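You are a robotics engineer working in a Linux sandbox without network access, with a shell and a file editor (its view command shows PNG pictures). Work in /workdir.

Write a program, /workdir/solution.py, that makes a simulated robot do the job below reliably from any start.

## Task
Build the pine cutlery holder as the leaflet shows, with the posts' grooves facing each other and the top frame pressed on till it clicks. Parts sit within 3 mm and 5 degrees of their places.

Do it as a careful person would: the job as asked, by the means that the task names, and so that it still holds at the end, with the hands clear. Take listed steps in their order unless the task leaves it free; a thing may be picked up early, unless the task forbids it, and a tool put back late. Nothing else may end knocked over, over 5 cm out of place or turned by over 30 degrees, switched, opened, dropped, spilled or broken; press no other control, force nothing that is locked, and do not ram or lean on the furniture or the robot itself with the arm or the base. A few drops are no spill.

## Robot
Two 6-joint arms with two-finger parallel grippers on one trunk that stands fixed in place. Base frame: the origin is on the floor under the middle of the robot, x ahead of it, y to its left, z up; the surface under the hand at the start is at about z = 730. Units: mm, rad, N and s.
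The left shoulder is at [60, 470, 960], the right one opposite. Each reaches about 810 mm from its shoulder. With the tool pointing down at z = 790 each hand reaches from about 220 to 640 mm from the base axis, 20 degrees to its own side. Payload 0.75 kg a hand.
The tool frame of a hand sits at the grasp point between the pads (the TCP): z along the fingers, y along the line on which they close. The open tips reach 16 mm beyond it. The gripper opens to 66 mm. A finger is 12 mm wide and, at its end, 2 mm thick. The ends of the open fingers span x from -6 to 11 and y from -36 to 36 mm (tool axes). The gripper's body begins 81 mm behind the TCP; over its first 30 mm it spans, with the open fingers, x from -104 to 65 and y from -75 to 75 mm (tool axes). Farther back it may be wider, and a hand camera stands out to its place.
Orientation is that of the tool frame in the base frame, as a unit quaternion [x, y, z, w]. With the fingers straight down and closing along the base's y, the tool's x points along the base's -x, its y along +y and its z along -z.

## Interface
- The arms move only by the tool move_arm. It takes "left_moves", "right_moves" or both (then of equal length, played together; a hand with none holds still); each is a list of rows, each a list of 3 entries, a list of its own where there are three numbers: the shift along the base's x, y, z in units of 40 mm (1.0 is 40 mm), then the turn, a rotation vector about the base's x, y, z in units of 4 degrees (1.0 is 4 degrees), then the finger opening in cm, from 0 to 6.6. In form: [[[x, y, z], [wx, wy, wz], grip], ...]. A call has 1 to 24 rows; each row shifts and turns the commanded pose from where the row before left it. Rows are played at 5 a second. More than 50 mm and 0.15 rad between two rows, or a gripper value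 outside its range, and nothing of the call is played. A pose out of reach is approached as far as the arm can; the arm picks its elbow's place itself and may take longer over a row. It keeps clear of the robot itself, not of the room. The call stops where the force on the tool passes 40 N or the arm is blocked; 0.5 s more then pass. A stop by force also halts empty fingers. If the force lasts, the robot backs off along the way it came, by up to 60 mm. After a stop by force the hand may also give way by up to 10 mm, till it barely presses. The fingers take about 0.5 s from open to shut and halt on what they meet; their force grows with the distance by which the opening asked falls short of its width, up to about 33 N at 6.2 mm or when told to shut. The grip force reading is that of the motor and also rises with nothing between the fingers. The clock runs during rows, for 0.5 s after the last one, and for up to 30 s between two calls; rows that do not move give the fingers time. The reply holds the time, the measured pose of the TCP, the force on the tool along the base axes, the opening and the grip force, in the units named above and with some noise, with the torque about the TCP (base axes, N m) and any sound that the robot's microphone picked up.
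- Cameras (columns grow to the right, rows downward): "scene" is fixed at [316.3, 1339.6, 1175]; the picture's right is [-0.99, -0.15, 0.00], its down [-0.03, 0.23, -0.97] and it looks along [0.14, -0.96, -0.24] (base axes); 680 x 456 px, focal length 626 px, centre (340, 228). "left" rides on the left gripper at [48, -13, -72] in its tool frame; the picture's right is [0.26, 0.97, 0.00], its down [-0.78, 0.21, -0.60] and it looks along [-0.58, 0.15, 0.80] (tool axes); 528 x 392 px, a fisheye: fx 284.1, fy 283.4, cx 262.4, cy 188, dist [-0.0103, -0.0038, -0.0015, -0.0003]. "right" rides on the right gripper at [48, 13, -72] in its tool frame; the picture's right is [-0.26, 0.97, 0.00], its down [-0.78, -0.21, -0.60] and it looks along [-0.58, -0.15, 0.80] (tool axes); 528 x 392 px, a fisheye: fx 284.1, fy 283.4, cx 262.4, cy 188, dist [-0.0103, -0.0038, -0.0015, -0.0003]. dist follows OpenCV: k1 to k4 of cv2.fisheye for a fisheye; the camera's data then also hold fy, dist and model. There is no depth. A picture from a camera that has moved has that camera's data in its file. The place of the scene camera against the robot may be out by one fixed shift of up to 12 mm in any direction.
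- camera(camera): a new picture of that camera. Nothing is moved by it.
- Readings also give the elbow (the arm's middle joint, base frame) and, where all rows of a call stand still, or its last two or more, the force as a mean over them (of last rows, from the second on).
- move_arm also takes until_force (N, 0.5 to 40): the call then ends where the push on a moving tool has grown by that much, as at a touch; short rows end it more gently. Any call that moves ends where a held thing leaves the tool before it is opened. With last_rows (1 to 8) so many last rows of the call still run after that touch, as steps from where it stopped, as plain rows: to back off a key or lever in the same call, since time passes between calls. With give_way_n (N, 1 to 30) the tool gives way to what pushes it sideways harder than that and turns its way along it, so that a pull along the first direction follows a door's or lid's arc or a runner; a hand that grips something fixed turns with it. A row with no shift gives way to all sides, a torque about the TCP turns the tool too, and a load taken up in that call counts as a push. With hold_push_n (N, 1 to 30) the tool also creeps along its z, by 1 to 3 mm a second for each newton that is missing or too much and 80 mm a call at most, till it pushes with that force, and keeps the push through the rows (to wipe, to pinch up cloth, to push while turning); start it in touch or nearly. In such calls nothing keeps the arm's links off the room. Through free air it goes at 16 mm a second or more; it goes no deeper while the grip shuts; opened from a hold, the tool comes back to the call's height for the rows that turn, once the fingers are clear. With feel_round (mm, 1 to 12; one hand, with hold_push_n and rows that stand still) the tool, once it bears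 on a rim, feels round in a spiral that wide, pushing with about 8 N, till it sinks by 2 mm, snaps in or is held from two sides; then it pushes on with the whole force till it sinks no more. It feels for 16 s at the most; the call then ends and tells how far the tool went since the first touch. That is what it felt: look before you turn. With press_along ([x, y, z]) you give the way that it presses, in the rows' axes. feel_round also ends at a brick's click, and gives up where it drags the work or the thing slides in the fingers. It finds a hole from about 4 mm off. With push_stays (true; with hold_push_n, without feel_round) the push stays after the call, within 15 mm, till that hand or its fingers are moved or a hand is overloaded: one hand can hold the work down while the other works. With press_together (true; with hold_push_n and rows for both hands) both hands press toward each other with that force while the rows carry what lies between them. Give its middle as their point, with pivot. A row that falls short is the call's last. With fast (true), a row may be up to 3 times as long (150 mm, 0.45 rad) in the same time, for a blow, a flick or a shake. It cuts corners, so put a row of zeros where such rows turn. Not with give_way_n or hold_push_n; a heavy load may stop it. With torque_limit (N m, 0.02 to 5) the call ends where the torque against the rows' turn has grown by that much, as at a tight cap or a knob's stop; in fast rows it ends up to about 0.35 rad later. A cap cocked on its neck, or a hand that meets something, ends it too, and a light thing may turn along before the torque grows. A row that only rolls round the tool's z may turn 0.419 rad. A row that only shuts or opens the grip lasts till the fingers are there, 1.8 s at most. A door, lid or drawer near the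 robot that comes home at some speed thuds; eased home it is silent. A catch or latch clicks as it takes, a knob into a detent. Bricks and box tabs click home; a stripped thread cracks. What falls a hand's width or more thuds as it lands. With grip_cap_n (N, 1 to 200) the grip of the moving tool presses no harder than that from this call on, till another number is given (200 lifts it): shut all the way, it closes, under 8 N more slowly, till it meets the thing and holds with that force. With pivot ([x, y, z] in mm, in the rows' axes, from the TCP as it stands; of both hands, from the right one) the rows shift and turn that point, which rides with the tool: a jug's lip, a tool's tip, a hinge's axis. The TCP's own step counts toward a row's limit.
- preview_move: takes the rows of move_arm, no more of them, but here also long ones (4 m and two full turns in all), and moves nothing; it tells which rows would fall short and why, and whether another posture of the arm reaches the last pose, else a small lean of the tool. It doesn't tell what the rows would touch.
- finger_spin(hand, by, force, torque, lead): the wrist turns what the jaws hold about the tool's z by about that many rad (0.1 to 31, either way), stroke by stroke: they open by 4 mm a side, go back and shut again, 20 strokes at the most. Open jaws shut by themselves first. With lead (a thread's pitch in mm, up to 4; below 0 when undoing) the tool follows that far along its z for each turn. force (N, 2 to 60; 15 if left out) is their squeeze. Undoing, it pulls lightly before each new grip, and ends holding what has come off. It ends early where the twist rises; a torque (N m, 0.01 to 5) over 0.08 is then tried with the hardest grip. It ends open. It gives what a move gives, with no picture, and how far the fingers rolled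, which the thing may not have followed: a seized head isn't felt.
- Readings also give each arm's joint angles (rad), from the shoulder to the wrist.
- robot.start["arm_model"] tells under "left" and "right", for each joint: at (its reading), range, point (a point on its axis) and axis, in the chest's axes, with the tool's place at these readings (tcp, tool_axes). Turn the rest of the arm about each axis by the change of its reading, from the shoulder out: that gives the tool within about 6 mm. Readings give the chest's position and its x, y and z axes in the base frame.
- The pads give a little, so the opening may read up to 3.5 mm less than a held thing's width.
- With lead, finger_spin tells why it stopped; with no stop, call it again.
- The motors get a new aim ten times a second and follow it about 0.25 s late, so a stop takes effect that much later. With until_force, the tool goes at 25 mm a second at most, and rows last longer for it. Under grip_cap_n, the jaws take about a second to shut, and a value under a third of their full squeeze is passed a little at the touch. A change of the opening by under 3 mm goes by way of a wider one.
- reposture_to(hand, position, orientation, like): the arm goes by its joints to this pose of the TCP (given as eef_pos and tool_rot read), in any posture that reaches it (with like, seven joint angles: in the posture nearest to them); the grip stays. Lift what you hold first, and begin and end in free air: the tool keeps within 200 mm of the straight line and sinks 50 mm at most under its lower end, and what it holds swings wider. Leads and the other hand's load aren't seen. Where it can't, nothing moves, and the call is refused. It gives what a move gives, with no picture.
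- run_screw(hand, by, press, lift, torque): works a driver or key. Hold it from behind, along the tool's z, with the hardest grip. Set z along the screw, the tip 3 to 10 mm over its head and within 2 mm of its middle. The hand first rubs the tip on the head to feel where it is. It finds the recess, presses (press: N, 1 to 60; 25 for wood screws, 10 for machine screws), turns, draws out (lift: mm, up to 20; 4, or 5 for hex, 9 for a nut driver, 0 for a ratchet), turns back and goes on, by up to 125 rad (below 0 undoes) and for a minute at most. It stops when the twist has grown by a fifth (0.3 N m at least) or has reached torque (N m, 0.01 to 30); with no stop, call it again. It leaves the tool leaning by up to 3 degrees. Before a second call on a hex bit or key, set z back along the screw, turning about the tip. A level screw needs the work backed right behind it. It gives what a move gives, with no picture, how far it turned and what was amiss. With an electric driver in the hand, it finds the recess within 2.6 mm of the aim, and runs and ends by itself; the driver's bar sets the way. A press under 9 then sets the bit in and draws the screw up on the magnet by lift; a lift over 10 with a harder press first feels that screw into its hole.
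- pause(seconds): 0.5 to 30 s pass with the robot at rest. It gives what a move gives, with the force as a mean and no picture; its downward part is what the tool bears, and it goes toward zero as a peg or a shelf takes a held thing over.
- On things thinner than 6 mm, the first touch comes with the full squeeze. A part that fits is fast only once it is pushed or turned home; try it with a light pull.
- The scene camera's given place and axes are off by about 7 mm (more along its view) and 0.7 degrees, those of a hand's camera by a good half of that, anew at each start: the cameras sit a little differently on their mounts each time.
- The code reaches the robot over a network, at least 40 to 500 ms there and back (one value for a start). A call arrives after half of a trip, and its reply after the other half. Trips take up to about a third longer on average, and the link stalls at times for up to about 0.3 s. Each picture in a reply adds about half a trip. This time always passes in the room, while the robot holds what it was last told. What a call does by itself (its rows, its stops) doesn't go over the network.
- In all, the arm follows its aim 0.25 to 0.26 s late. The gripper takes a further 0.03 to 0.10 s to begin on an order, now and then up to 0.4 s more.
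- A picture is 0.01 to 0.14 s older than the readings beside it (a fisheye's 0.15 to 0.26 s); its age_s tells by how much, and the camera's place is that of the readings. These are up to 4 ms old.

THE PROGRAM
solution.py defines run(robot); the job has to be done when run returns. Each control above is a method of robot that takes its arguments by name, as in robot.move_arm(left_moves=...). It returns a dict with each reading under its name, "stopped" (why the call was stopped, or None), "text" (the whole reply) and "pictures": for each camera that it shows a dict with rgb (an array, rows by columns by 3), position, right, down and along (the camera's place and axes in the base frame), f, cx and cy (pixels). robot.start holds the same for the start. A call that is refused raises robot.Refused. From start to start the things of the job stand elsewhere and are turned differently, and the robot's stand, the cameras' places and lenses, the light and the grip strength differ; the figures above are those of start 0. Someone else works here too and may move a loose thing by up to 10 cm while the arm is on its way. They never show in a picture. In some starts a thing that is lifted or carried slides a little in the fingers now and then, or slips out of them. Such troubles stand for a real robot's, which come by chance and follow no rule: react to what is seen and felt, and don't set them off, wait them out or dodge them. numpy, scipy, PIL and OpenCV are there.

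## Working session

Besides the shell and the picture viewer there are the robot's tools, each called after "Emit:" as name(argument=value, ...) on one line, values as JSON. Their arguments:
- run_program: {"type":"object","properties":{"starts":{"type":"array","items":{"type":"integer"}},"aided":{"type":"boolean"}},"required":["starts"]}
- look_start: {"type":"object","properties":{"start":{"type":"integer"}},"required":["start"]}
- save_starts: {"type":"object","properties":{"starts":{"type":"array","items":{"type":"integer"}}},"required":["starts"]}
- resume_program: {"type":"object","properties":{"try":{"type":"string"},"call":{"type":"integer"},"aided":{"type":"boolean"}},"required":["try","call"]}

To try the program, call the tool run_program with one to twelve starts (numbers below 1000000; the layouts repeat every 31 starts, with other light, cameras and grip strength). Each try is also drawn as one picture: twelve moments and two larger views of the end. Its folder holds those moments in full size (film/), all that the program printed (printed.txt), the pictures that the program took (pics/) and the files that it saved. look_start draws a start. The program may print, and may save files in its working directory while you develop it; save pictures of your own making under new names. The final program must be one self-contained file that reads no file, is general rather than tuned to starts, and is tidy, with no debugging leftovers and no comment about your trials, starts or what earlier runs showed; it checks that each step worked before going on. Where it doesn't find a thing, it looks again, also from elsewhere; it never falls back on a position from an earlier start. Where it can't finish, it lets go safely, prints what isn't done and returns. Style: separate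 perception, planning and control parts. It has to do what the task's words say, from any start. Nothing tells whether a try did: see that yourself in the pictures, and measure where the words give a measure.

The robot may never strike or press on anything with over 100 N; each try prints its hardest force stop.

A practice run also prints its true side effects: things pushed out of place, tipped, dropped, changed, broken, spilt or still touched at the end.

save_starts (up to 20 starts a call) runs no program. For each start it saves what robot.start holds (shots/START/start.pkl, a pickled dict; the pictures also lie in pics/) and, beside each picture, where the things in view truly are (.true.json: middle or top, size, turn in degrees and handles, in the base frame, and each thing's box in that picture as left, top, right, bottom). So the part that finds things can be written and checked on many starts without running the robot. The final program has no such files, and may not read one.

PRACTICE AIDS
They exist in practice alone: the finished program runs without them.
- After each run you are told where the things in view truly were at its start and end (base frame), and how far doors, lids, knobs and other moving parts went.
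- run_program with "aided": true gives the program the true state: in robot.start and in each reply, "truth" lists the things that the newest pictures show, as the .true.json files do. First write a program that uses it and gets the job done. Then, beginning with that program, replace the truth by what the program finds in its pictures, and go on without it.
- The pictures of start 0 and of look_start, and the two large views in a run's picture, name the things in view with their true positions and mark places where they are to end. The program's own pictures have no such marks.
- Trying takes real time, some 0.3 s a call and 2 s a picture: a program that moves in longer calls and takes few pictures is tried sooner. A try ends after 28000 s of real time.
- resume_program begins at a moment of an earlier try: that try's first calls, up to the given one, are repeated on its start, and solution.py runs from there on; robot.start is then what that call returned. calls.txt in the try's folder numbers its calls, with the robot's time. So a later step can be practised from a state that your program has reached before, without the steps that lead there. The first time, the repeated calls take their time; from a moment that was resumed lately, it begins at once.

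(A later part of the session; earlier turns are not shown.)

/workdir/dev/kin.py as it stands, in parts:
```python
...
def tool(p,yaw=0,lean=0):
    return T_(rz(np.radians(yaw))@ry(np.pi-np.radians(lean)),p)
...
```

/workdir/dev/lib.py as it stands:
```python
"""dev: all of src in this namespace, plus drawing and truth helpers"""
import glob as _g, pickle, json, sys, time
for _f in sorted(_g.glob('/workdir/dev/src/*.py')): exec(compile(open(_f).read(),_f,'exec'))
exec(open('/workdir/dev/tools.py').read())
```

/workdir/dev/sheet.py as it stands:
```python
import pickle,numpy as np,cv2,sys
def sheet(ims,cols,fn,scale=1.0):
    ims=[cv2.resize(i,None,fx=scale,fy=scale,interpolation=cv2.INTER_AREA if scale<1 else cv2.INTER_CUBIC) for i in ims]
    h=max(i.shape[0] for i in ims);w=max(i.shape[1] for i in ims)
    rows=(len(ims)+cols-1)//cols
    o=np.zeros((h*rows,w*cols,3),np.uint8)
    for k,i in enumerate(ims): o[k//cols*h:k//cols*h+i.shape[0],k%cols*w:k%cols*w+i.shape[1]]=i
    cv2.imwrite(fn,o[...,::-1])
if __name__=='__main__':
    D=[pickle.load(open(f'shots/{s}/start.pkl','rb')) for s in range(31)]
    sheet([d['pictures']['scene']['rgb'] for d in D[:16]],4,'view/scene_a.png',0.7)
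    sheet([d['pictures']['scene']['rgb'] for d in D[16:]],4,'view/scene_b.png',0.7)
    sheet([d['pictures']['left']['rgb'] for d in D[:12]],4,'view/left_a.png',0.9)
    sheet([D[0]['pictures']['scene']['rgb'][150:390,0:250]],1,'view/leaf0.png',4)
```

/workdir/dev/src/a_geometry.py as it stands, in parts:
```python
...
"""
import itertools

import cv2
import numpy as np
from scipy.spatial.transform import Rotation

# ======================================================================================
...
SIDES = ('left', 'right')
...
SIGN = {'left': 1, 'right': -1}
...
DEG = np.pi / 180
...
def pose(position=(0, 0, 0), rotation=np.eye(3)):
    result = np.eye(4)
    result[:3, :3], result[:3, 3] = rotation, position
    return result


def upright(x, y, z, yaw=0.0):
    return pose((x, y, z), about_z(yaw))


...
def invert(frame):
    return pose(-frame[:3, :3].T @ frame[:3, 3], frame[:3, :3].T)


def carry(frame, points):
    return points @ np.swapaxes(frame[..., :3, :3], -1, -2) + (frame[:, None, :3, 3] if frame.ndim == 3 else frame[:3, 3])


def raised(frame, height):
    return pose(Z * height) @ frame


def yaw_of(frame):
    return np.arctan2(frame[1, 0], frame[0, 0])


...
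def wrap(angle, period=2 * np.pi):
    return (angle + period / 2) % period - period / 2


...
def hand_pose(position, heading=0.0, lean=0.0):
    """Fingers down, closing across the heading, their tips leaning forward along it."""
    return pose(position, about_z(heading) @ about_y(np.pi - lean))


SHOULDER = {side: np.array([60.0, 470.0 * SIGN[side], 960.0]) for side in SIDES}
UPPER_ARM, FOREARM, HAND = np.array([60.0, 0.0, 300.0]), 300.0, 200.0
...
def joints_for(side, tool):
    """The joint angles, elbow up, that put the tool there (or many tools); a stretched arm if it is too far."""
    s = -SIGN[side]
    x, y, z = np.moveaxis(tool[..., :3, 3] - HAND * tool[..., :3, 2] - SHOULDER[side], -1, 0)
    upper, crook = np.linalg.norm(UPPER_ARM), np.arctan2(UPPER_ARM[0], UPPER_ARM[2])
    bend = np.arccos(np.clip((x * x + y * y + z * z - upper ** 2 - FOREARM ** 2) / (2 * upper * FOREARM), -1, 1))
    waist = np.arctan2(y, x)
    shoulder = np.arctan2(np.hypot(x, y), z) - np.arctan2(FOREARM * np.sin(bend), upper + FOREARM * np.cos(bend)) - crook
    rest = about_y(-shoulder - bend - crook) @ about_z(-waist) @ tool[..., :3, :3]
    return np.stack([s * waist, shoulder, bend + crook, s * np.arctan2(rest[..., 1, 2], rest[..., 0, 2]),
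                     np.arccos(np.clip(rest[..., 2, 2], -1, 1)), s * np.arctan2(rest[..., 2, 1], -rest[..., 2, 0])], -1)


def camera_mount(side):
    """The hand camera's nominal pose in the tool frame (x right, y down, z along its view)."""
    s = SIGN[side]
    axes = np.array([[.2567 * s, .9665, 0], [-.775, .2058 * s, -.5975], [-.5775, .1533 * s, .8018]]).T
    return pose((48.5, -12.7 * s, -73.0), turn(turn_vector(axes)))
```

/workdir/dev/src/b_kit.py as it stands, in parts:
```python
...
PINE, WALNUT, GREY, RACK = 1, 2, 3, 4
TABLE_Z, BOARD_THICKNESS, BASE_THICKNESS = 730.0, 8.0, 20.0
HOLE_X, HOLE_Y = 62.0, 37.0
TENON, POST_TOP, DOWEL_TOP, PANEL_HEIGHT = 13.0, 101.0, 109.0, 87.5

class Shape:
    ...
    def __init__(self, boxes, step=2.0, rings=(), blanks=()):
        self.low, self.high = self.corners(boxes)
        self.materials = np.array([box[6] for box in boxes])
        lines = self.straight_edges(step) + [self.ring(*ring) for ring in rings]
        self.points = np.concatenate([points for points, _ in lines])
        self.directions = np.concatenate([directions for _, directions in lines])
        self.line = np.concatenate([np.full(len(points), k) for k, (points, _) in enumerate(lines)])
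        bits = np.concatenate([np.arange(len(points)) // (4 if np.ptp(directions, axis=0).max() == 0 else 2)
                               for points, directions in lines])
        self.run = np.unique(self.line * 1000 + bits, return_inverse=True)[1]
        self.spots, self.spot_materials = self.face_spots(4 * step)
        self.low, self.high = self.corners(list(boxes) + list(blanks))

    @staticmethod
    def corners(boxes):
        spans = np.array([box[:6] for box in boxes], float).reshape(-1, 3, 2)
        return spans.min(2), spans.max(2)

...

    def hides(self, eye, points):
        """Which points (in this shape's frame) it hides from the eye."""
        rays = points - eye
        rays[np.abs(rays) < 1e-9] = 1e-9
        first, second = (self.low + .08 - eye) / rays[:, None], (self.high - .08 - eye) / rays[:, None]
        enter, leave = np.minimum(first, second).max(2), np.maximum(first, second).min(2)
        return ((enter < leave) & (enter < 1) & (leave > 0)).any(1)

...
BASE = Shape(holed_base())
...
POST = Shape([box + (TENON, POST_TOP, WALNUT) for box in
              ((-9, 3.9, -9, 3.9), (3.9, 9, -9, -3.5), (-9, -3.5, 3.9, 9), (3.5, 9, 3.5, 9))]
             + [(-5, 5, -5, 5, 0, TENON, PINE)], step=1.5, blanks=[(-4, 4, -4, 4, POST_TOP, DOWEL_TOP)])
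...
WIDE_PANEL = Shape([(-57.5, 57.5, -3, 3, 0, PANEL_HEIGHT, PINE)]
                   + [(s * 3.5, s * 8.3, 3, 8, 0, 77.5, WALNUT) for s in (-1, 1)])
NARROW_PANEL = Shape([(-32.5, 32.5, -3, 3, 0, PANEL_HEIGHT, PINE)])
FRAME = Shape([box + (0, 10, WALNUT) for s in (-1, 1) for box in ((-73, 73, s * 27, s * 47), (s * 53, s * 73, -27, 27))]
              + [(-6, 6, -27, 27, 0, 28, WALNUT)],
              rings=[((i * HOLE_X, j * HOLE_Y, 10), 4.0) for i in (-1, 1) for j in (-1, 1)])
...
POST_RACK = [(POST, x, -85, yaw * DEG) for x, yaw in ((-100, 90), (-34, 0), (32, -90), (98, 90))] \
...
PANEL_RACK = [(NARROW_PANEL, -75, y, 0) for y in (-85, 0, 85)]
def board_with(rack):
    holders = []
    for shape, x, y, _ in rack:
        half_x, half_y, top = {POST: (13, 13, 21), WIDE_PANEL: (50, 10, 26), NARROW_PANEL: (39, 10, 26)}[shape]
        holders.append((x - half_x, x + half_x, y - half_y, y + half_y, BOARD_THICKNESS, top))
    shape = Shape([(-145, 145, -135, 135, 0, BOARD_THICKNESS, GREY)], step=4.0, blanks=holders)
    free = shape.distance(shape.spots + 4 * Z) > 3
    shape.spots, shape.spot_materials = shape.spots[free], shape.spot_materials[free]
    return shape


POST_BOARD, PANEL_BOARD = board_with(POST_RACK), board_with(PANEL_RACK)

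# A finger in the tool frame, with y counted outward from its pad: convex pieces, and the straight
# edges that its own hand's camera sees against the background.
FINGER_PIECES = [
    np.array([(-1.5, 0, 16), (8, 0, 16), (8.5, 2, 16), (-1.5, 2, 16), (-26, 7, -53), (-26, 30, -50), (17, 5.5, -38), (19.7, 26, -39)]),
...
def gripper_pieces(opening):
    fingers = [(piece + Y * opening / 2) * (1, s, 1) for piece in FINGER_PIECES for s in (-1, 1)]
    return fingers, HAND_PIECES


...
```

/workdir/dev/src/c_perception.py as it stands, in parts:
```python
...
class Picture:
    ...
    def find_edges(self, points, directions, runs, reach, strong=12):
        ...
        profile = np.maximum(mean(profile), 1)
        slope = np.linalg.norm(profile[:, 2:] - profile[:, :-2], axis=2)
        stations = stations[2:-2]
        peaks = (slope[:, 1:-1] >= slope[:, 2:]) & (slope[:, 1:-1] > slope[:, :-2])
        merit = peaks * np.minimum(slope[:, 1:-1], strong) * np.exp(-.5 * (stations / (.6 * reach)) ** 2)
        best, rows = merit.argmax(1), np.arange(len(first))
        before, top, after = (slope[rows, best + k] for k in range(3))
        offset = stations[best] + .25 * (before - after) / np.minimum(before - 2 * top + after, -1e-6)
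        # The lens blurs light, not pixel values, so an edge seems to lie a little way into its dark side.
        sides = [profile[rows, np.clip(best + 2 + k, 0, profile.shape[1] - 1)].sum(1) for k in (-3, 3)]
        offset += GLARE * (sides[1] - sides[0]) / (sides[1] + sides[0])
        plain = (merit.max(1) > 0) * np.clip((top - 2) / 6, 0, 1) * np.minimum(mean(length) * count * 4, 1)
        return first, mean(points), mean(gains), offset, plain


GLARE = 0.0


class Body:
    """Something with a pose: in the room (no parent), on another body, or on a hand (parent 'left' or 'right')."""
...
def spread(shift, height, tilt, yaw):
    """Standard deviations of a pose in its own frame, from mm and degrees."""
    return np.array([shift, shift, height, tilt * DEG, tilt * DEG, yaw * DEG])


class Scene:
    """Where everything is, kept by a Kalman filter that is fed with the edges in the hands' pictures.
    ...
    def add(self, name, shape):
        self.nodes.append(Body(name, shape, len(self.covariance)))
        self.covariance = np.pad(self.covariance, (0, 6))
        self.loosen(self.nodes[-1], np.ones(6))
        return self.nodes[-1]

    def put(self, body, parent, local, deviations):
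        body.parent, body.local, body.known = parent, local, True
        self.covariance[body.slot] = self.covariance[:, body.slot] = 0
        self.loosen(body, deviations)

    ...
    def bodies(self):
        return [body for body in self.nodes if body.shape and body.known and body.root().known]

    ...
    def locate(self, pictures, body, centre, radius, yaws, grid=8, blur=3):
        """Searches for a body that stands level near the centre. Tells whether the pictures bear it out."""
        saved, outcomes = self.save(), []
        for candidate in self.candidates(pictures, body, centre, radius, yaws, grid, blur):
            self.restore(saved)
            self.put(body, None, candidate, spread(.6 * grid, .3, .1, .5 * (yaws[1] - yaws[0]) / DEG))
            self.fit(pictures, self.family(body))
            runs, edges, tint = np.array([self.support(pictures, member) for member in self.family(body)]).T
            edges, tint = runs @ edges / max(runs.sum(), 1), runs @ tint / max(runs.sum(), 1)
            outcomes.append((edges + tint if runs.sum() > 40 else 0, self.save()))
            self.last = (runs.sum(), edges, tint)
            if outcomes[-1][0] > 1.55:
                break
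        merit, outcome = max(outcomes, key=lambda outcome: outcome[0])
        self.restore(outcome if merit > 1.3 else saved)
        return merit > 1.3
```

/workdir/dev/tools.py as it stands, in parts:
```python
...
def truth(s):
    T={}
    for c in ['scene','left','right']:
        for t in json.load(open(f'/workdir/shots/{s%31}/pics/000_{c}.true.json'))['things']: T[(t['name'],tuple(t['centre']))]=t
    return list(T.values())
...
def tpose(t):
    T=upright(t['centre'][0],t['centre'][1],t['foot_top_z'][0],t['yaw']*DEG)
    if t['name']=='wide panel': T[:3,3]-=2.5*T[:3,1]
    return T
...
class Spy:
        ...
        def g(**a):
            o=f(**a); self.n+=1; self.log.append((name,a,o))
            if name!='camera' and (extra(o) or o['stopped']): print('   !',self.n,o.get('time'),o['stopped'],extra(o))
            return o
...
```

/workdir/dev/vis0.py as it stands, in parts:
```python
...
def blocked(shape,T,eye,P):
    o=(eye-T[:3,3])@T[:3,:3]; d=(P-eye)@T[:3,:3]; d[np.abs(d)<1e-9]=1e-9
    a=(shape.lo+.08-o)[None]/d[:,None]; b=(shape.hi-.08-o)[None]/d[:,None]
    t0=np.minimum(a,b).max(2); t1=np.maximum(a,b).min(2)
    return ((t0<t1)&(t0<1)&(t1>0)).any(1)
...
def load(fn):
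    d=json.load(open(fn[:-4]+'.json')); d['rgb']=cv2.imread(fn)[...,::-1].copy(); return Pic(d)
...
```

View /workdir/view/a.png

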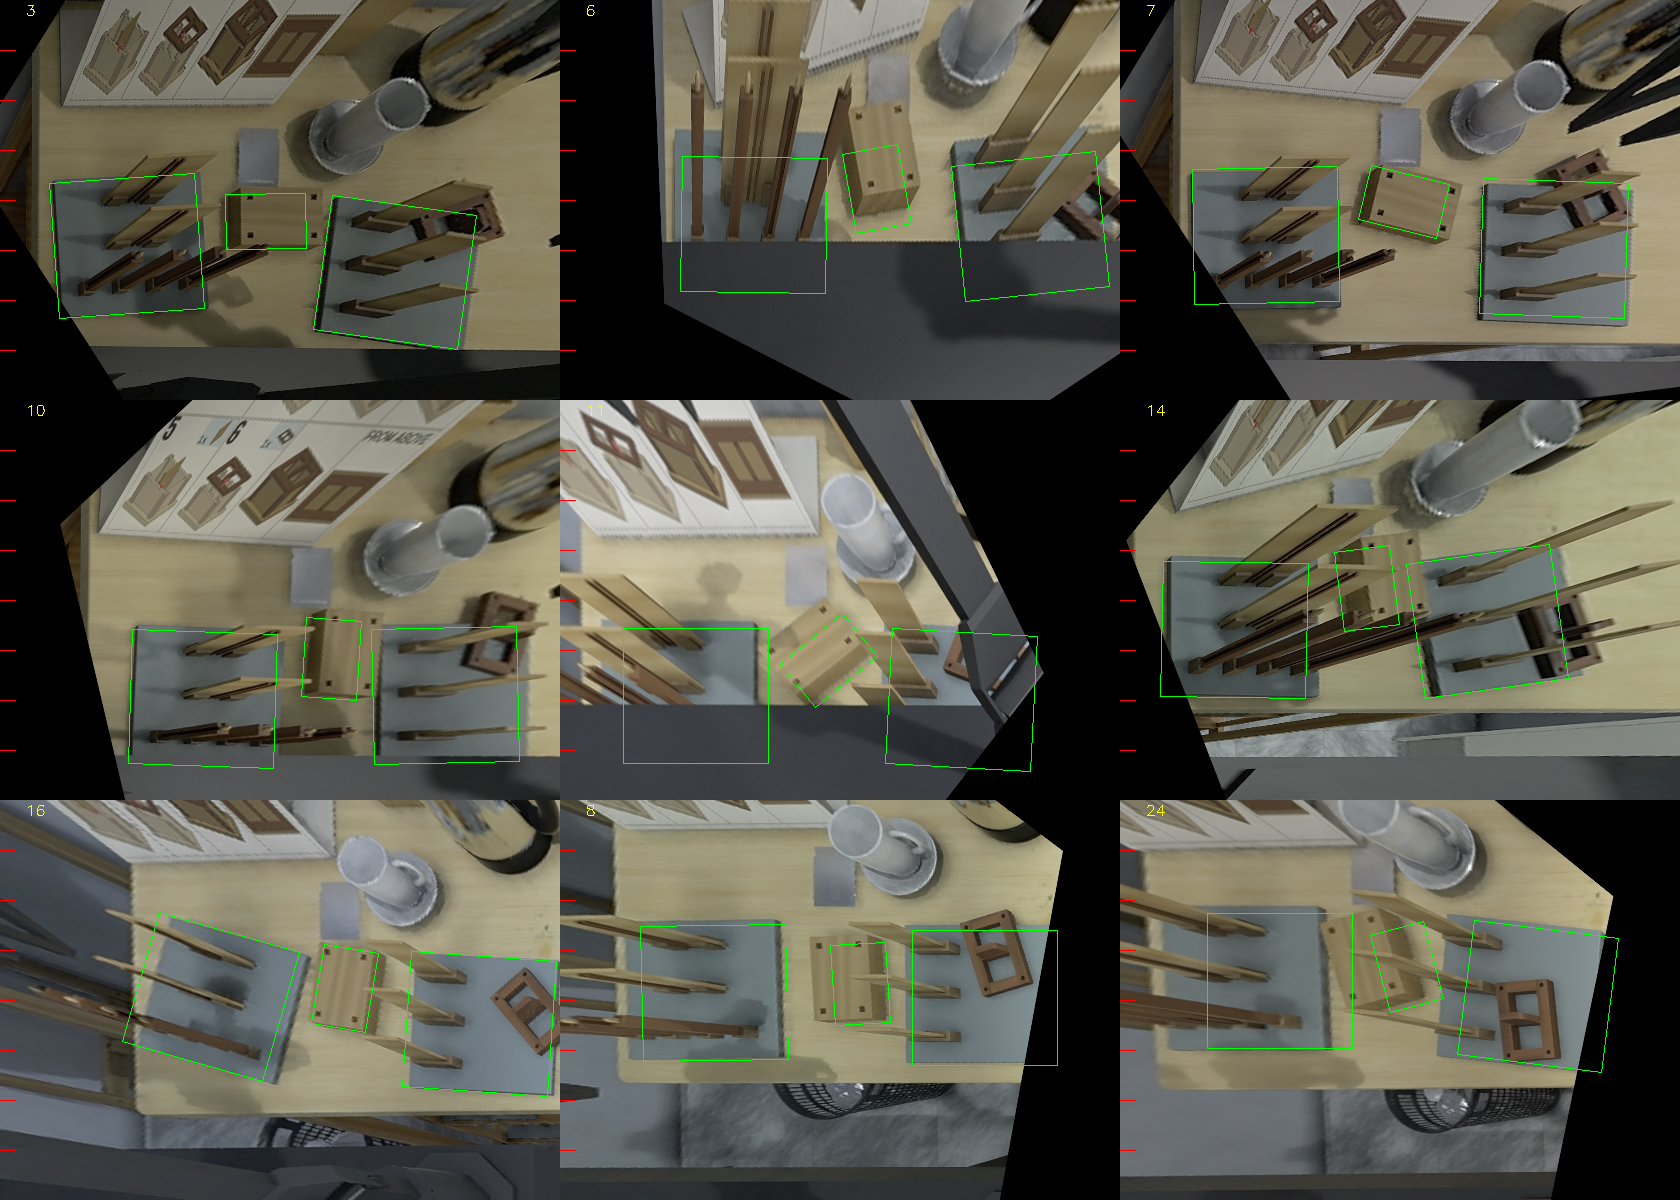

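```bash
cd /workdir && python - <<'E'
import json
seen=set()
for t in json.load(open('shots/0/pics/000_scene.true.json'))['things']:
    if t['name'] not in seen: seen.add(t['name']); print({k:v for k,v in t.items() if k!='box'})
E
cat dev/zoom.py; ls runs/011_start0/pics | sed -n 1,200p | tr '\n' ' ' | cut -c1-1500
```

```text
{'name': 'pine base', 'centre': [480.0, 100.0, 740.0], 'size': [160.0, 110.0, 20.0], 'yaw': 98.0, 'tilt': 0, 'foot_top_z': [730.0, 750.0]}
{'name': 'corner post', 'centre': [395.0, 462.0, 793.0], 'size': [18.0, 18.0, 109.0], 'yaw': 0.0, 'tilt': 0, 'foot_top_z': [738.0, 847.0]}
{'name': 'wide panel', 'centre': [477.0, 362.0, 782.0], 'size': [115.0, 11.0, 88.0], 'yaw': 90.0, 'tilt': 0, 'foot_top_z': [738.0, 825.0]}
{'name': 'narrow panel', 'centre': [370.0, -128.0, 782.0], 'size': [65.0, 6.0, 88.0], 'yaw': -86.0, 'tilt': 0, 'foot_top_z': [738.0, 825.0]}
{'name': 'top frame', 'centre': [369.0, -272.0, 752.0], 'size': [146.0, 94.0, 28.0], 'yaw': -107.0, 'tilt': 0, 'foot_top_z': [738.0, 766.0]}
{'name': 'post board', 'centre': [479.0, 362.0, 743.0], 'size': [290.0, 270.0, 26.0], 'yaw': -90.0, 'tilt': 0, 'foot_top_z': [730.0, 756.0]}
{'name': 'panel board', 'centre': [459.0, -197.0, 743.0], 'size': [290.0, 270.0, 26.0], 'yaw': -86.0, 'tilt': 0, 'foot_top_z': [730.0, 756.0]}
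import sys,cv2,numpy as np
sys.path.insert(0,'dev')
from sheet import sheet
# zoom.py out cols scale gamma  file:x0,y0,x1,y1 ...
ims=[];sc=float(sys.argv[3]);g=float(sys.argv[4])
for a in sys.argv[5:]:
    f,b=a.split(':'); x0,y0,x1,y1=map(int,b.split(','))
    i=cv2.imread(f)[...,::-1][y0:y1,x0:x1]
    i=(255*(i/255.)**g).astype(np.uint8)
    i=cv2.resize(i,None,fx=sc,fy=sc,interpolation=cv2.INTER_CUBIC)
    for x in range((x0+19)//20*20,x1,20): cv2.putText(i,str(x),(int((x-x0+.5)*sc),10),0,0.35,(0,255,255),1); cv2.line(i,(int((x-x0+.5)*sc),0),(int((x-x0+.5)*sc),6),(0,255,255))
    for y in range((y0+19)//20*20,y1,20): cv2.putText(i,str(y),(8,int((y-y0+.5)*sc)+4),0,0.35,(0,255,255),1); cv2.line(i,(0,int((y-y0+.5)*sc)),(6,int((y-y0+.5)*sc)),(0,255,255))
    ims.append(i)
sheet(ims,int(sys.argv[2]),'view/'+sys.argv[1]+'.png')
000_left.json 000_left.png 000_right.json 000_right.png 000_scene.json 000_scene.png 003_left.json 003_left.png 004_right.json 004_right.png 007_left.json 007_left.png 009_left.json 009_left.png 012_left.json 012_left.png 020_left.json 020_left.png 023_left.json 023_left.png 025_left.json 025_left.png 035_left.json 035_left.png 039_right.json 039_right.png 044_left.json 044_left.png 047_left.json 047_left.png 049_left.json 049_left.png 056_left.json 056_left.png 062_left.json 062_left.png 063_right.json 063_right.png 068_left.json 068_left.png 069_right.json 069_right.png 073_left.json 073_left.png 074_right.json 074_right.png 077_left.json 077_left.png 078_right.json 078_right.png 081_left.json 081_left.png 082_right.json 082_right.png 090_left.json 090_left.png 092_left.json 092_left.png 094_left.json 094_left.png 100_left.json 100_left.png 105_left.json 105_left.png 106_right.json 106_right.png 111_left.json 111_left.png 112_right.json 112_right.png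 115_left.json 115_left.png 116_right.json 116_right.png 119_left.json 119_left.png 120_right.json 120_right.png 123_left.json 123_left.png 124_right.json 124_right.png 130_left.json 130_left.png 132_left.json 132_left.png 134_left.json 134_left.png 140_left.json 140_left.png 143_left.json 143_left.png 144_right.json 144_right.png 149_left.json 149_left.png 150_right.json 150_right.png 153_left.json 153_left.png 154_right.json 154_right.png 157_left.json 157_left.png 158_right.json 158_right.png 161_left.json 161_left.png 162_ri
```

```bash
cd /workdir && rm -f dev/ps1.pkl dev/ps2.pkl && python - <<'E'
import re
p='dev/src/a_geometry.py'; s=open(p).read()
s=s.replace("import numpy as np\n","import numpy as np\nfrom scipy.spatial import ConvexHull\n")
s=s.replace('''def camera_mount(side):''','''def wrist_of(side, tool):
    """The way from the shoulder to the wrist."""
    return tool[..., :3, 3] - HAND * tool[..., :3, 2] - SHOULDER[side]


def bearing(side, point):
    """The heading from the shoulder to a point."""
    return np.arctan2(point[1] - SHOULDER[side][1], point[0] - SHOULDER[side][0])


def camera_mount(side):''')
s=s.replace("np.moveaxis(tool[..., :3, 3] - HAND * tool[..., :3, 2] - SHOULDER[side], -1, 0)","np.moveaxis(wrist_of(side, tool), -1, 0)")
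open(p,'w').write(s)
p='dev/src/b_kit.py'; s=open(p).read()
s=s.replace('''        self.low, self.high = self.corners(list(boxes) + list(blanks))
''','''        self.low, self.high = self.corners(list(boxes) + list(blanks))
        self.skin = self.skin_points()
''')
s=s.replace('''    def hides(self, eye, points):''','''    def skin_points(self, step=8.0):
        """A coarse lattice on the boxes' faces, for keeping clear of them."""
        points = []
        for low, high in zip(self.low, self.high):
            lattice = np.array(list(itertools.product(*[np.linspace(a, b, int(2 + (b - a) / step)) for a, b in zip(low, high)])))
            points.append(lattice[((lattice == low) | (lattice == high)).any(1)])
        points = np.concatenate(points)
        return points[np.unique(np.round(points / 6), axis=0, return_index=True)[1]]

    def hides(self, eye, points):''')
s=s.replace('''    shape.spots, shape.spot_materials = shape.spots[free], shape.spot_materials[free]
''','''    shape.spots, shape.spot_materials = shape.spots[free], shape.spot_materials[free]
    shape.skin = shape.skin[shape.skin[:, 2] > 20]
''')
s=s.replace('''# A finger in the tool frame''','''

class Place:
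    """Where a part belongs on the base.

    Its slots are the part's right poses there. Coming down, the part can move sideways till it is
    `hover` above a slot and enters its fit at `mouth`; `mates` are the points of its foot that enter.
    """

    def __init__(self, name, shape, position, yaws, mouth, hover, mates):
        self.name, self.shape, self.mouth, self.hover = name, shape, mouth, hover
        self.slots = [upright(*position, yaw * DEG) for yaw in yaws]
        self.mates = np.array([(x, y, 0.0) for x, y in mates])


CORNERS = ((-1, -1), (1, -1), (1, 1), (-1, 1))
POST_FOOT, POST_HEIGHT = BASE_THICKNESS - TENON, POST_TOP - TENON
# The leaflet's steps, each with the places that it fills.
LEAFLET = [
    [Place('corner post', POST, (i * HOLE_X, j * HOLE_Y, POST_FOOT), [90 * k], TENON, TENON + 5, [(0, 0)])
     for k, (i, j) in enumerate(CORNERS)],
    [Place('wide panel', WIDE_PANEL, (0, j * HOLE_Y, BASE_THICKNESS), [90 + 90 * j], POST_HEIGHT, POST_HEIGHT + 12,
           [(-55.5, 0), (55.5, 0)]) for j in (-1, 1)],
    [Place('end panel', NARROW_PANEL, (i * HOLE_X, 0, BASE_THICKNESS), [90, -90], POST_HEIGHT, POST_HEIGHT + 12,
           [(-30.5, 0), (30.5, 0)]) for i in (-1, 1)],
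    [Place('divider', NARROW_PANEL, (0, 0, BASE_THICKNESS), [90, -90], RIB_TOP, PANEL_HEIGHT + 5, [(-31, 0), (31, 0)])],
    [Place('top frame', FRAME, (0, 0, BASE_THICKNESS + POST_HEIGHT), [0, 180], 8, 14,
           [(i * HOLE_X, j * HOLE_Y) for i, j in CORNERS])]]

# A finger in the tool frame''')
s=s.replace("TENON, POST_TOP, DOWEL_TOP, PANEL_HEIGHT = 13.0, 101.0, 109.0, 87.5","TENON, POST_TOP, DOWEL_TOP, PANEL_HEIGHT, RIB_TOP = 13.0, 101.0, 109.0, 87.5, 77.5").replace("3, 8, 0, 77.5, WALNUT","3, 8, 0, RIB_TOP, WALNUT")
s=s.replace("board_with(PANEL_RACK)\n\n\n\nclass","board_with(PANEL_RACK)\n\n\nclass")
open(p,'w').write(s)
p='dev/src/c_perception.py'; s=open(p).read()
s=s.replace('''        # The lens blurs light, not pixel values, so an edge seems to lie a little way into its dark side.
        sides = [profile[rows, np.clip(best + 2 + k, 0, profile.shape[1] - 1)].sum(1) for k in (-3, 3)]
        offset += GLARE * (sides[1] - sides[0]) / (sides[1] + sides[0])
''','').replace("GLARE = 0.0\n\n\n","")
s=s.replace("            self.last = (runs.sum(), edges, tint)\n","").replace("runs.sum() > 40","runs.sum() > 70")
s+='''

class Kit:
    """The kit's things in a scene, and which places are filled so far."""

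    def __init__(self, scene):
        self.scene, self.filled = scene, {}
        self.base, self.frame = scene.add('base', BASE), scene.add('top frame', FRAME)
        self.boards = [scene.add('post board', POST_BOARD), scene.add('panel board', PANEL_BOARD)]
        self.parts = [self.frame]
        for board, rack in zip(self.boards, (POST_RACK, PANEL_RACK)):
            for shape, x, y, yaw in rack:
                self.parts.append(scene.add(f'part {len(self.parts)}', shape))
                scene.put(self.parts[-1], board, upright(x, y, BOARD_THICKNESS, yaw), spread(.7, .2, .4, .7))

    def spare(self, shape):
        return [part for part in self.parts if part.shape is shape and part.known and part not in self.filled.values()]

    def steps_left(self):
        steps = [[place for place in step if place not in self.filled] for step in LEAFLET]
        return [step for step in steps if step]

    def seat(self, place, slot):
        """The slot in the room, shifted and turned to suit the parts that hold it as they really stand."""
        holders = [(self.scene.pose(part), min(spot.slots, key=lambda own: np.abs(own - part.local).sum()), part.shape)
                   for spot, part in self.filled.items() if spot is not place]
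        base = self.scene.pose(self.base)
        if place.shape is POST:
            return base @ slot
        mouths, moved = carry(raised(slot, place.mouth - 1), place.mates), []
        for mouth in mouths:
            real, ideal, _ = min(holders, key=lambda holder: holder[2].distance(carry(invert(holder[1]), mouth[None]))[0])
            moved.append(carry(invert(base @ slot) @ real @ invert(ideal), mouth)[:2] @ (1, 1j))
        moved = np.array(moved)
        yaw = np.angle(moved @ (place.mates[:, :2] @ (1, -1j)))
        return base @ slot @ upright(moved.mean().real, moved.mean().imag, 0, yaw)
'''
s=s.replace("return merit > 1.3\n\n\n\n","return merit > 1.3\n\n\n")
open(p,'w').write(s.rstrip()+'\n\n\n')
E
cat > dev/src/d_planning.py <<'E'
# ======================================================================================
# Planning
# ======================================================================================

JOINT_LOW, JOINT_HIGH = np.array([-2.9, -1.7, .57, -2.9, .45, -2.9]), np.array([2.9, 1.19, 2.9, 2.9, 2.1, 2.9])
EASY_REACH = 585.0
TRAVEL_Z = TABLE_Z + POST_FOOT + DOWEL_TOP + 25     # whatever travels stays above this height
FINGER_ROOM = 11.0                                  # between an open finger and the part that it takes


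def reaches(side, tools):
    joints = joints_for(side, tools)
    return ((joints > JOINT_LOW) & (joints < JOINT_HIGH)).all(-1)


def strain(wrist):
    """The cost of having the wrist that far from the shoulder."""
    distance = np.linalg.norm(wrist, axis=-1)
    return (np.maximum(0, distance - 560) / 40) ** 2 + np.maximum(0, distance - 588) / 6


def lifted(side, tool, height):
    """The tool raised, and drawn in towards the shoulder where the arm would not reach otherwise."""
    wrist = wrist_of(side, raised(tool, height))
    limit, out = max(EASY_REACH, np.linalg.norm(wrist_of(side, tool))), np.linalg.norm(wrist[:2])
    excess = max(0, out - np.sqrt(limit ** 2 - wrist[2] ** 2))
    return pose((*(-wrist[:2] * excess / out), height)) @ tool


def view_of(side, target, swing=0.0, distance=330.0):
    """A pose from which the hand's camera sees a point in the part of its picture that the fingers leave free."""
    ahead = carry(camera_mount(side), distance * np.array([0, -.24, .97]))
    heading = bearing(side, target) + swing - SIGN[side] * 15 * DEG
    tools = [hand_pose(target, heading, lean * DEG) @ pose(-ahead) for lean in range(0, 36, 5)]
    tools = [lifted(side, tool, max(0, TRAVEL_Z + 30 - tool[2, 3])) for tool in tools]
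    return min(tools, key=lambda tool: strain(wrist_of(side, tool)))


class Grasps:
    """The ways to hold a shape: the tool's poses in its frame, the widths between the pads, and costs.

    Each is given by the point at which the tool's axis meets the shape's top, the headings, how deep
    the fingertips go, and the width. All come with every lean that the part allows.
    """

    def __init__(self, ways, most_lean, lift_out):
        options = [(hand_pose(point, heading * DEG, lean * DEG) @ pose((-2, 0, depth - 16)), width,
                    (lean / 25) ** 2 * (1 if lean > 0 else 1.5) + extra)
                   for point, headings, depth, width, extra in ways for heading in headings
                   for lean in range(-30, most_lean + 1, 5)]
        self.tools, self.widths, self.costs = (np.array(column) for column in zip(*options))
        self.lift_out = lift_out


GRASPS = {POST: Grasps([((0, 0, 86), (0, 90, 180, 270), 16, 18, 0)], 45, 20),
          WIDE_PANEL: Grasps([((x, 0, PANEL_HEIGHT), (0, 180), 26, 6, 0) for x in (-30, 30)], 30, 25),
          NARROW_PANEL: Grasps([((0, 0, PANEL_HEIGHT), (0, 180), 26, 6, 0)], 30, 25),
          FRAME: Grasps([((0, 0, 28), (90, 270), 21, 12, 0), ((0, 0, 28), (0, 180), 13, 54, .5)], 30, 12)}


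def opening_for(width):
    return min(66.0, width + 2 * FINGER_ROOM)


@functools.cache
def gripper_faces(opening):
    """The gripper's convex pieces as their faces' planes, and all their corners."""
    pieces = sum(gripper_pieces(opening), [])
    return [np.unique(ConvexHull(piece).equations.round(3), axis=0) for piece in pieces], np.concatenate(pieces)


def gaps_to(tools, opening, cloud):
    """How near the gripper comes to each point of a cloud in any of the poses."""
    local = (cloud - tools[:, None, :3, 3]) @ tools[:, :3, :3]
    near = (np.abs(local - (-25, 0, -105)) < (115, 90, 135)).all(2)
    gaps = np.full(near.shape, np.inf)
    gaps[near] = np.min([(local[near] @ faces[:, :3].T + faces[:, 3]).max(1) for faces in gripper_faces(opening)[0]], axis=0)
    return gaps.min(0)


class Transfer:
    """One way to take a part to a place: by which arm, with which grasp, into which slot."""

    def __init__(self, side, part, place, slot, index, cost):
        self.side, self.part, self.place, self.slot, self.cost = side, part, place, slot, cost
        self.grasp, self.width = GRASPS[part.shape].tools[index], GRASPS[part.shape].widths[index]
        self.blockers = None


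class Push:
    """A push with the shut fingertips against a side of the base, and how the base should go under it."""

    GYRATION, TIP_RADIUS, TIP_HEIGHT, RUN_UP = 70.0, 8.0, 11.0, 12.0

    def __init__(self, normal, depth, offset, length):
        self.normal = normal
        self.point = -depth * normal + offset * np.cross(Z, normal)
        lever = np.cross(self.point, normal)[2] / self.GYRATION
        travel = length / (1 + lever ** 2) / 4
        half = upright(0, 0, 0, travel * lever / self.GYRATION / 2)
        self.motion = np.array([np.linalg.matrix_power(half @ pose(travel * normal) @ half, k) for k in range(5)])

    def track(self, base):
        """Where the fingers' axis passes the height of the base's top, from the run-up to the end."""
        centre = self.point - self.TIP_RADIUS * self.normal + BASE_THICKNESS * Z
        return np.r_[[carry(base, centre - self.RUN_UP * self.normal)], carry(base @ self.motion, centre[None])[:, 0]]

    def tools(self, base, heading, lean):
        tips = 16 - (BASE_THICKNESS - self.TIP_HEIGHT - 5 * np.sin(abs(lean))) / np.cos(lean)
        return np.array([hand_pose(point, heading, lean) @ pose((-3, 0, -tips)) for point in self.track(base)])


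PUSHES = [Push(sign * normal, depth, offset, length)
          for normal, depth, offsets in ((X, 80, (-42, -20, 0, 20, 42)), (Y, 55, (-66, -42, -20, 0, 20, 42, 66)))
          for sign in (-1, 1) for offset in offsets for length in (15, 30, 55, 90)]
BASE_RIM = np.array([(x, y, 0) for x in np.linspace(-80, 80, 9) for y in np.linspace(-55, 55, 7) if abs(x) == 80 or abs(y) == 55])
BOARD_CORNERS = np.array([(145 * i, 135 * j, 0) for i, j in CORNERS])


class Planner:
    """Chooses transfers and pushes for the kit as it stands.

    The strip of table that the boards and the base cover at first is the room to work in: in front of
    it the table may end, and behind it other things stand.
    """

    def __init__(self, kit):
        self.kit, self.scene = kit, kit.scene
        covered = np.concatenate([carry(self.scene.pose(board), BOARD_CORNERS) for board in kit.boards]
                                 + [carry(self.scene.pose(kit.base), BASE_RIM)])
        self.front, self.back = covered[:, 0].min(), covered[:, 0].max()

    # ---- keeping clear

    def obstacles(self, places=()):
        """A cloud of points on all that stands on the table or is to fill the places, and each point's owner."""
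        things = [(body, carry(self.scene.pose(body), body.shape.skin)) for body in self.scene.bodies() if body.parent not in SIDES]
        things += [(place, carry(self.scene.pose(self.kit.base) @ place.slots[0], place.shape.skin)) for place in places]
        return np.concatenate([cloud for _, cloud in things]), np.repeat([owner for owner, _ in things], [len(cloud) for _, cloud in things])

    def in_room(self, tools, opening):
        x, _, z = carry(tools, gripper_faces(opening)[1]).reshape(-1, 3).T
        height = z - TABLE_Z
        return height.min() > 2 and (x - self.back < np.where(height < 90, 45, 75 + .5 * height)).all()

    def blockers(self, side, tools, opening, obstacles, margin=5.0):
        """What is in the gripper's way in these poses and as it rises from the first and the last; None is the room."""
        tools = np.array(list(tools) + [lifted(side, tools[end], height) for end in {0, len(tools) - 1} for height in (20, 45, 75)])
        cloud, owners = obstacles
        return set(owners[gaps_to(tools, opening, cloud) < margin]) | (set() if self.in_room(tools, opening) else {None})

    # ---- transfers

    def pick_costs(self, side, part):
        grasps = GRASPS[part.shape]
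        tools = self.scene.pose(part) @ grasps.tools
        clear = raised(tools, grasps.lift_out)
        return np.where(reaches(side, tools) & reaches(side, clear), grasps.costs + strain(wrist_of(side, clear)), np.inf)

    def transfers(self, part, place):
        """All that the arms can reach, cheapest first."""
        options = []
        for side, slot in itertools.product(SIDES, place.slots):
            tools = self.scene.pose(self.kit.base) @ slot @ GRASPS[part.shape].tools
            high = raised(tools, place.hover)
            twist = np.abs(joints_for(side, high)[:, 5]) + np.abs(joints_for(side, self.scene.pose(part) @ GRASPS[part.shape].tools)[:, 5])
            costs = self.pick_costs(side, part) + strain(wrist_of(side, high)) + .02 * twist ** 2
            options += [Transfer(side, part, place, slot, index, costs[index])
                        for index in np.flatnonzero(reaches(side, tools) & reaches(side, high) & np.isfinite(costs))]
        return sorted(options, key=lambda transfer: transfer.cost)

    def is_free(self, transfer, obstacles, absent):
        if transfer.blockers is None:
            side, opening = transfer.side, opening_for(transfer.width)
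            ends = self.scene.pose(transfer.part), self.scene.pose(self.kit.base) @ transfer.slot
            transfer.blockers = set().union(*(self.blockers(side, [end @ transfer.grasp], opening, obstacles) for end in ends))
        return transfer.blockers <= absent

    def plan_step(self, places):
        """The cheapest sequence of transfers that fills these places, or None."""
        parts, obstacles = self.kit.spare(places[0].shape), self.obstacles(places)
        options = {pair: self.transfers(*pair) for pair in itertools.product(parts, places)}

        @functools.cache
        def finish(taken, empty):
            outcomes = [(np.inf if empty else 0, [])]
            for part, place in [(part, place) for part, place in options if part not in taken and place in empty]:
                absent = taken | empty | {part}
                transfer = next((option for option in options[part, place] if self.is_free(option, obstacles, absent)), None)
                if transfer:
                    cost, rest = finish(taken | {part}, empty - {place})
                    far = np.linalg.norm(carry(self.scene.pose(self.kit.base), transfer.slot[:3, 3]) - SHOULDER[transfer.side])
                    outcomes.append((cost + transfer.cost - 1e-4 * far * len(empty), [transfer] + rest))
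            return min(outcomes, key=lambda outcome: outcome[0])

        return finish(frozenset(), frozenset(places))[1] or None

    # ---- pushing the base within reach

    def awkwardness(self, bases):
        """For each pose of the base, about what the transfers that are left would cost."""
        total = np.zeros(len(bases))
        for places in self.kit.steps_left():
            parts = self.kit.spare(places[0].shape)
            if len(parts) < len(places):
                continue
            costs = np.full((len(parts), len(places), len(bases)), 99.0)
            for side in SIDES:
                picks = np.array([self.pick_costs(side, part) for part in parts])
                useful = picks.min(0) < 6
                for k, slot in [(k, slot) for k, place in enumerate(places) for slot in place.slots if useful.any()]:
                    tools = raised(slot, places[k].hover) @ GRASPS[places[k].shape].tools[useful]
                    wrists = carry(bases, tools[:, :3, 3] - HAND * tools[:, :3, 2]) - SHOULDER[side]
                    backward = ((tools[:, :3, 0] @ bases[:, :2, :3].transpose(0, 2, 1)) * wrists[..., :2]).sum(2) > 350
                    costs[:, k] = np.minimum(costs[:, k], (picks[:, None, useful] + strain(wrists) + 9 * backward).min(2))
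            total += np.min([sum(costs[part, k] for k, part in enumerate(order))
                             for order in itertools.permutations(range(len(parts)), len(places))], axis=0)
        return total

    def crowding(self, bases):
        """The cost of the base coming near a board or the front of the table."""
        rims = carry(bases, BASE_RIM)
        gaps = [(np.abs(carry(invert(self.scene.pose(board)), rims)[..., :2]) - BOARD_CORNERS[2, :2]).max(2).min(1) - 7
                for board in self.kit.boards] + [rims[..., 0].min(1) - self.front]
        return .01 * (np.minimum(gaps, 0) ** 2).sum(0)

    def push_by(self, push, obstacles):
        """The arm and the tool's poses for a push, or None if no arm can make it."""
        base, options = self.scene.pose(self.kit.base), []
        for side, swing, lean in itertools.product(SIDES, range(-150, 151, 30), range(-30, 41, 10)):
            tools = push.tools(base, bearing(side, base[:3, 3]) + swing * DEG, lean * DEG)
            if reaches(side, tools).all():
                options.append(((lean / 25) ** 2 + (swing / 120) ** 2 + strain(wrist_of(side, tools)).max(), side, tools))
        others = tuple(column[obstacles[1] != self.kit.base] for column in obstacles)
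        return next(((side, tools) for _, side, tools in sorted(options, key=lambda option: option[0])
                     if not self.blockers(side, tools, 0.0, others, margin=10)), None)

    def plan_push(self, depth=4, beam=50, effort=.3):
        """The first push of the best short series, with its arm and poses; None if the base is best left alone."""
        motions = np.array([push.motion[1:] for push in PUSHES])
        points = np.array([push.point for push in PUSHES])
        bases, spent, firsts = self.scene.pose(self.kit.base)[None], np.zeros(1), None
        stay, merits = (self.awkwardness(bases) + self.crowding(bases))[0], np.full(len(PUSHES), np.inf)
        for _ in range(depth):
            paths = (bases[:, None, None] @ motions).reshape(-1, 4, 4, 4)
            far = np.min([np.linalg.norm((carry(bases, points) - SHOULDER[side])[..., :2], axis=2) for side in SIDES], axis=0)
            spent = (spent[:, None] + effort + (np.maximum(0, far - 640) / 30) ** 2).ravel() \
                + self.crowding(paths.reshape(-1, 4, 4)).reshape(-1, 4).max(1)
            bases, firsts = paths[:, -1], np.arange(len(PUSHES)) if firsts is None else np.repeat(firsts, len(PUSHES))
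            order = np.argsort(spent)
            cells = np.round(np.c_[bases[:, :2, 3] / 8, bases[:, :2, 0] * 10][order])
            keep = order[np.unique(cells, axis=0, return_index=True)[1]]
            keep = keep[spent[keep] < stay]
            if not len(keep):
                break
            totals = spent[keep] + self.awkwardness(bases[keep])
            np.minimum.at(merits, firsts[keep], totals)
            keep = keep[np.argsort(totals)[:beam]]
            bases, spent, firsts = bases[keep], spent[keep], firsts[keep]
        obstacles = self.obstacles()
        for index in np.argsort(merits)[:(merits < stay - effort).sum()]:
            way = self.push_by(PUSHES[index], obstacles)
            if way:
                return PUSHES[index], *way
        return None


class Aim:
    """Where to try a fit next, given that the pictures may be a little off and which tries were blocked."""

    def __init__(self, place, play=.55):
        self.mates, self.play = place.mates, play
        random = np.random.default_rng(1)
        scale = np.where(np.arange(600) < 450, 1, 2.6)[:, None]
        self.guesses = random.normal(size=(600, 3)) * (.35, .35, .3 / max(np.abs(self.mates).max(), 30)) * scale
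        self.weights = np.ones(len(self.guesses))

    def worst(self, misses):
        """How far the worst mate is off, for misses in x, y and yaw."""
        return np.abs(misses[..., None, :2] + misses[..., None, 2:] * self.mates[:, 1::-1] * (-1, 1)).max((-1, -2))

    def chance(self, misses, blur):
        return 1 / (1 + np.exp(np.clip((self.worst(misses) - self.play) / blur, -30, 30)))

    def blocked_at(self, miss):
        self.weights *= 1 - .8 * self.chance(miss - self.guesses, .08)

    def best(self):
        tries = np.r_[np.zeros((1, 3)), self.guesses[::3]]
        return tries[(self.chance(tries[:, None] - self.guesses, .2) @ self.weights).argmax()]


E
sed -i 's/^import itertools/import functools\nimport itertools/' dev/src/a_geometry.py
cat >> dev/tools.py <<'E'
def true_kit(st):
    T=[t for t in truth(st) if 'foot_top_z' in t]; TT={t['name']:tpose(t) for t in T}
    if 'panel board' not in TT: TT['panel board']=upright(430,TT['pine base'][1,3]-280,730,-np.pi/2)
    if 'top frame' not in TT: TT['top frame']=TT['panel board']@upright(75,0,8,0)
    S=Scene({s:joints_for(s,hand_pose([300,330*SIGN[s],1080])) for s in SIDES}); K=Kit(S)
    for b,n in((K.base,'pine base'),(K.frame,'top frame'),(K.boards[0],'post board'),(K.boards[1],'panel board')): S.put(b,None,TT[n],np.ones(6))
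    return S,K
def lean_of(g): return round(float(np.arctan2(-g[2,0],-g[2,2])/DEG))
E
cat > dev/t21.py <<'E'
from lib import *
rng=np.random.default_rng(int(sys.argv[1]))
for st in (map(int,sys.argv[2:]) if sys.argv[2:] else range(31)):
    S,K=true_kit(st); P=Planner(K); t=time.time(); s=f'{st:2d} {P.awkwardness(K.base.local[None])[0]:5.1f} '
    for n in range(12):
        r=P.plan_push()
        if not r: break
        push,side,tools=r; m=push.motion[-1]
        K.base.local=K.base.local@upright(*(m[:2,3]*rng.normal(.9,.1)+rng.normal(0,2,2)),0,yaw_of(m)*rng.normal(1,.2)+rng.normal(0,.04)); s+=f'{side[0]}{lean_of(tools[0])} '
    b=K.base.local; s+=f'-> {b[:2,3].round()} {wrap(yaw_of(b),np.pi)/DEG:.0f} cost {P.awkwardness(b[None])[0]:.1f} crowd {P.crowding(b[None])[0]:.1f} ({time.time()-t:.0f}s) |'; t=time.time()
    for places in K.steps_left():
        plan=P.plan_step(places)
        if not plan: s+=' NONE'; plan=[Transfer('left',p,pl,pl.slots[0],0,0) for p,pl in zip(K.spare(places[0].shape),places)]
        else: s+=' '+','.join(f'{x.side[0]}{lean_of(x.grasp)}' for x in plan)
        for x in plan: S.put(x.part,K.base,x.slot,np.ones(6)); K.filled[x.place]=x.part
    print(s,f'({time.time()-t:.1f}s)',flush=True)
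E
mv dev/src/e_control.py dev/old_control.py; python dev/t21.py 0 0 1 2 3
```

```text
 0  31.4 l0 l0 -> [408.  48.] -35 cost 4.4 crowd 0.1 (2s) | l15,l10,l0,l0 l0,l0 r25,r20 r20 r15 (0.1s)
 1  40.6 r0 r0 r10 -> [374. -86.] -82 cost 4.4 crowd 0.2 (3s) | l10,l5,r30,r15 l25,l15 r0,r0 r0 r0 (0.1s)
 2   5.2 r10 r10 -> [356. -27.] -11 cost 2.0 crowd 0.0 (2s) | l10,l5,r15,l0 l15,l0 r5,r0 r0 r0 (0.1s)
 3   9.5 l30 l10 l-10 -> [318.  23.] -31 cost 0.5 crowd 0.0 (2s) | l10,l0,l0,l0 l0,l0 r10,r5 r5 r5 (0.1s)
```

```bash
cd /workdir && ls dev/src && (python dev/t21.py 0 $(seq 0 15) > /tmp/a.txt & python dev/t21.py 0 $(seq 16 30) > /tmp/b.txt; wait; cat /tmp/a.txt /tmp/b.txt)
```

```text
a_geometry.py
b_kit.py
c_perception.py
d_planning.py
 0  31.4 l0 l0 -> [408.  48.] -35 cost 4.4 crowd 0.1 (2s) | l15,l10,l0,l0 l0,l0 r25,r20 r20 r15 (0.1s)
 1  40.6 r0 r0 r10 -> [374. -86.] -82 cost 4.4 crowd 0.2 (3s) | l10,l5,r30,r15 l25,l15 r0,r0 r0 r0 (0.1s)
 2   5.2 r10 r10 -> [356. -27.] -11 cost 2.0 crowd 0.0 (2s) | l10,l5,r15,l0 l15,l0 r5,r0 r0 r0 (0.1s)
 3   9.5 l30 l10 l-10 -> [318.  23.] -31 cost 0.5 crowd 0.0 (2s) | l10,l0,l0,l0 l0,l0 r10,r5 r5 r5 (0.1s)
 4   1.8 l0 -> [249.  43.] -12 cost 0.2 crowd 0.0 (1s) | l0,l0,l0,l0 l0,l0 r5,r0 r5 r0 (0.1s)
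 5  31.9 r20 r10 r10 r20 r10 r0 r-20 -> [391. -87.] -79 cost 5.6 crowd 0.3 (5s) | l15,l5,r35,r15 l25,l15 r5,r0 r0 r0 (0.1s)
 6  80.3 r30 r30 r10 r-20 r0 r0 r10 -> [359. -67.] -88 cost 3.4 crowd 0.0 (6s) | l25,l5,l0,r20 l20,l10 r5,r0 r0 r0 (0.1s)
 7  59.8 r40 l20 l10 r10 -> [360.   3.] -37 cost 1.4 crowd 0.0 (4s) | l20,l10,l0,l0 l0,l0 r10,r5 r5 r5 (0.1s)
 8  92.2 r0 l30 r0 r30 l20 r0 -> [461.  -0.] -53 cost 7.8 crowd 0.0 (5s) | l30,l30,l0,l0 l15,l15 r25,r20 r20 r15 (0.1s)
 9   3.2 r0 r0 r0 -> [278. -44.] 86 cost 1.0 crowd 0.1 (2s) | l20,l10,l0,l0 l5,l0 r0,r0 r0 r0 (0.1s)
10   5.1 r10 r0 l0 -> [275. -76.] -17 cost 1.7 crowd 0.0 (2s) | l10,l0,r15,r0 l0,r20 r0,r0 r0 r0 (0.1s)
11   2.3 l0 r10 -> [284.  28.] -9 cost 0.2 crowd 0.0 (1s) | l5,l0,l0,l0 l0,l0 r10,r0 r5 r0 (0.1s)
12   4.5 l10 l-10 l10 -> [309.  28.] -5 cost 0.6 crowd 0.0 (2s) | l5,l0,l0,l0 l0,l0 r15,r0 r5 r5 (0.1s)
13  41.9 r20 r20 r0 r10 r20 r0 r0 r0 -> [358. -57.] 86 cost 5.0 crowd 0.2 (6s) | l20,l5,l0,r25 l25,l5 r10,r0 r0 r0 (0.1s)
14  43.8 l30 l20 l20 -> [393.  43.] -3 cost 4.0 crowd 0.0 (3s) | l15,l0,l0,l0 l5,l0 l25,r15 r20 r15 (0.1s)
15  12.3 r0 r10 -> [314. -12.] -8 cost 0.8 crowd 0.0 (2s) | l15,l0,l0,l0 l-5,l0 r5,r0 r0 r0 (0.1s)
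16 156.7 r20 r10 -> [401. -62.] -30 cost 102.5 crowd 0.1 (2s) | l30,l10,l0,r20 NONE r5,r0 r0 r0 (0.1s)
17  84.2 l40 l40 l20 l10 l20 l10 -> [384.  17.] -15 cost 2.7 crowd 0.1 (5s) | l20,l10,l0,l0 l5,l0 r20,r10 r10 r10 (0.1s)
18  11.2 l10 l10 -> [325.  31.] -5 cost 0.9 crowd 0.0 (2s) | l5,l0,l0,l0 l0,l0 r15,r5 r10 r5 (0.1s)
19  86.2 l20 l10 l20 l20 -> [460.  52.] -38 cost 8.7 crowd 0.6 (3s) | l20,l20,l0,l0 l5,l5 r30,r30 r30 r25 (0.1s)
20   1.9 l10 -> [283.  44.] -4 cost 0.5 crowd 0.0 (1s) | l0,l0,l0,l0 l0,l0 r15,r5 r5 r0 (0.1s)
21 136.9 r0 r30 r30 r30 r0 r20 r0 r0 r10 -> [413. -64.] -88 cost 10.5 crowd 2.6 (7s) | l35,l15,l5,r35 l30,l-10 r15,r0 r0 r0 (0.1s)Traceback (most recent call last):
  File "/workdir/dev/t21.py", line 4, in <module>
    S,K=true_kit(st); P=Planner(K); t=time.time(); s=f'{st:2d} {P.awkwardness(K.base.local[None])[0]:5.1f} '
        ~~~~~~~~^^^^
  File "<string>", line 80, in true_kit
KeyError: 'post board'
```

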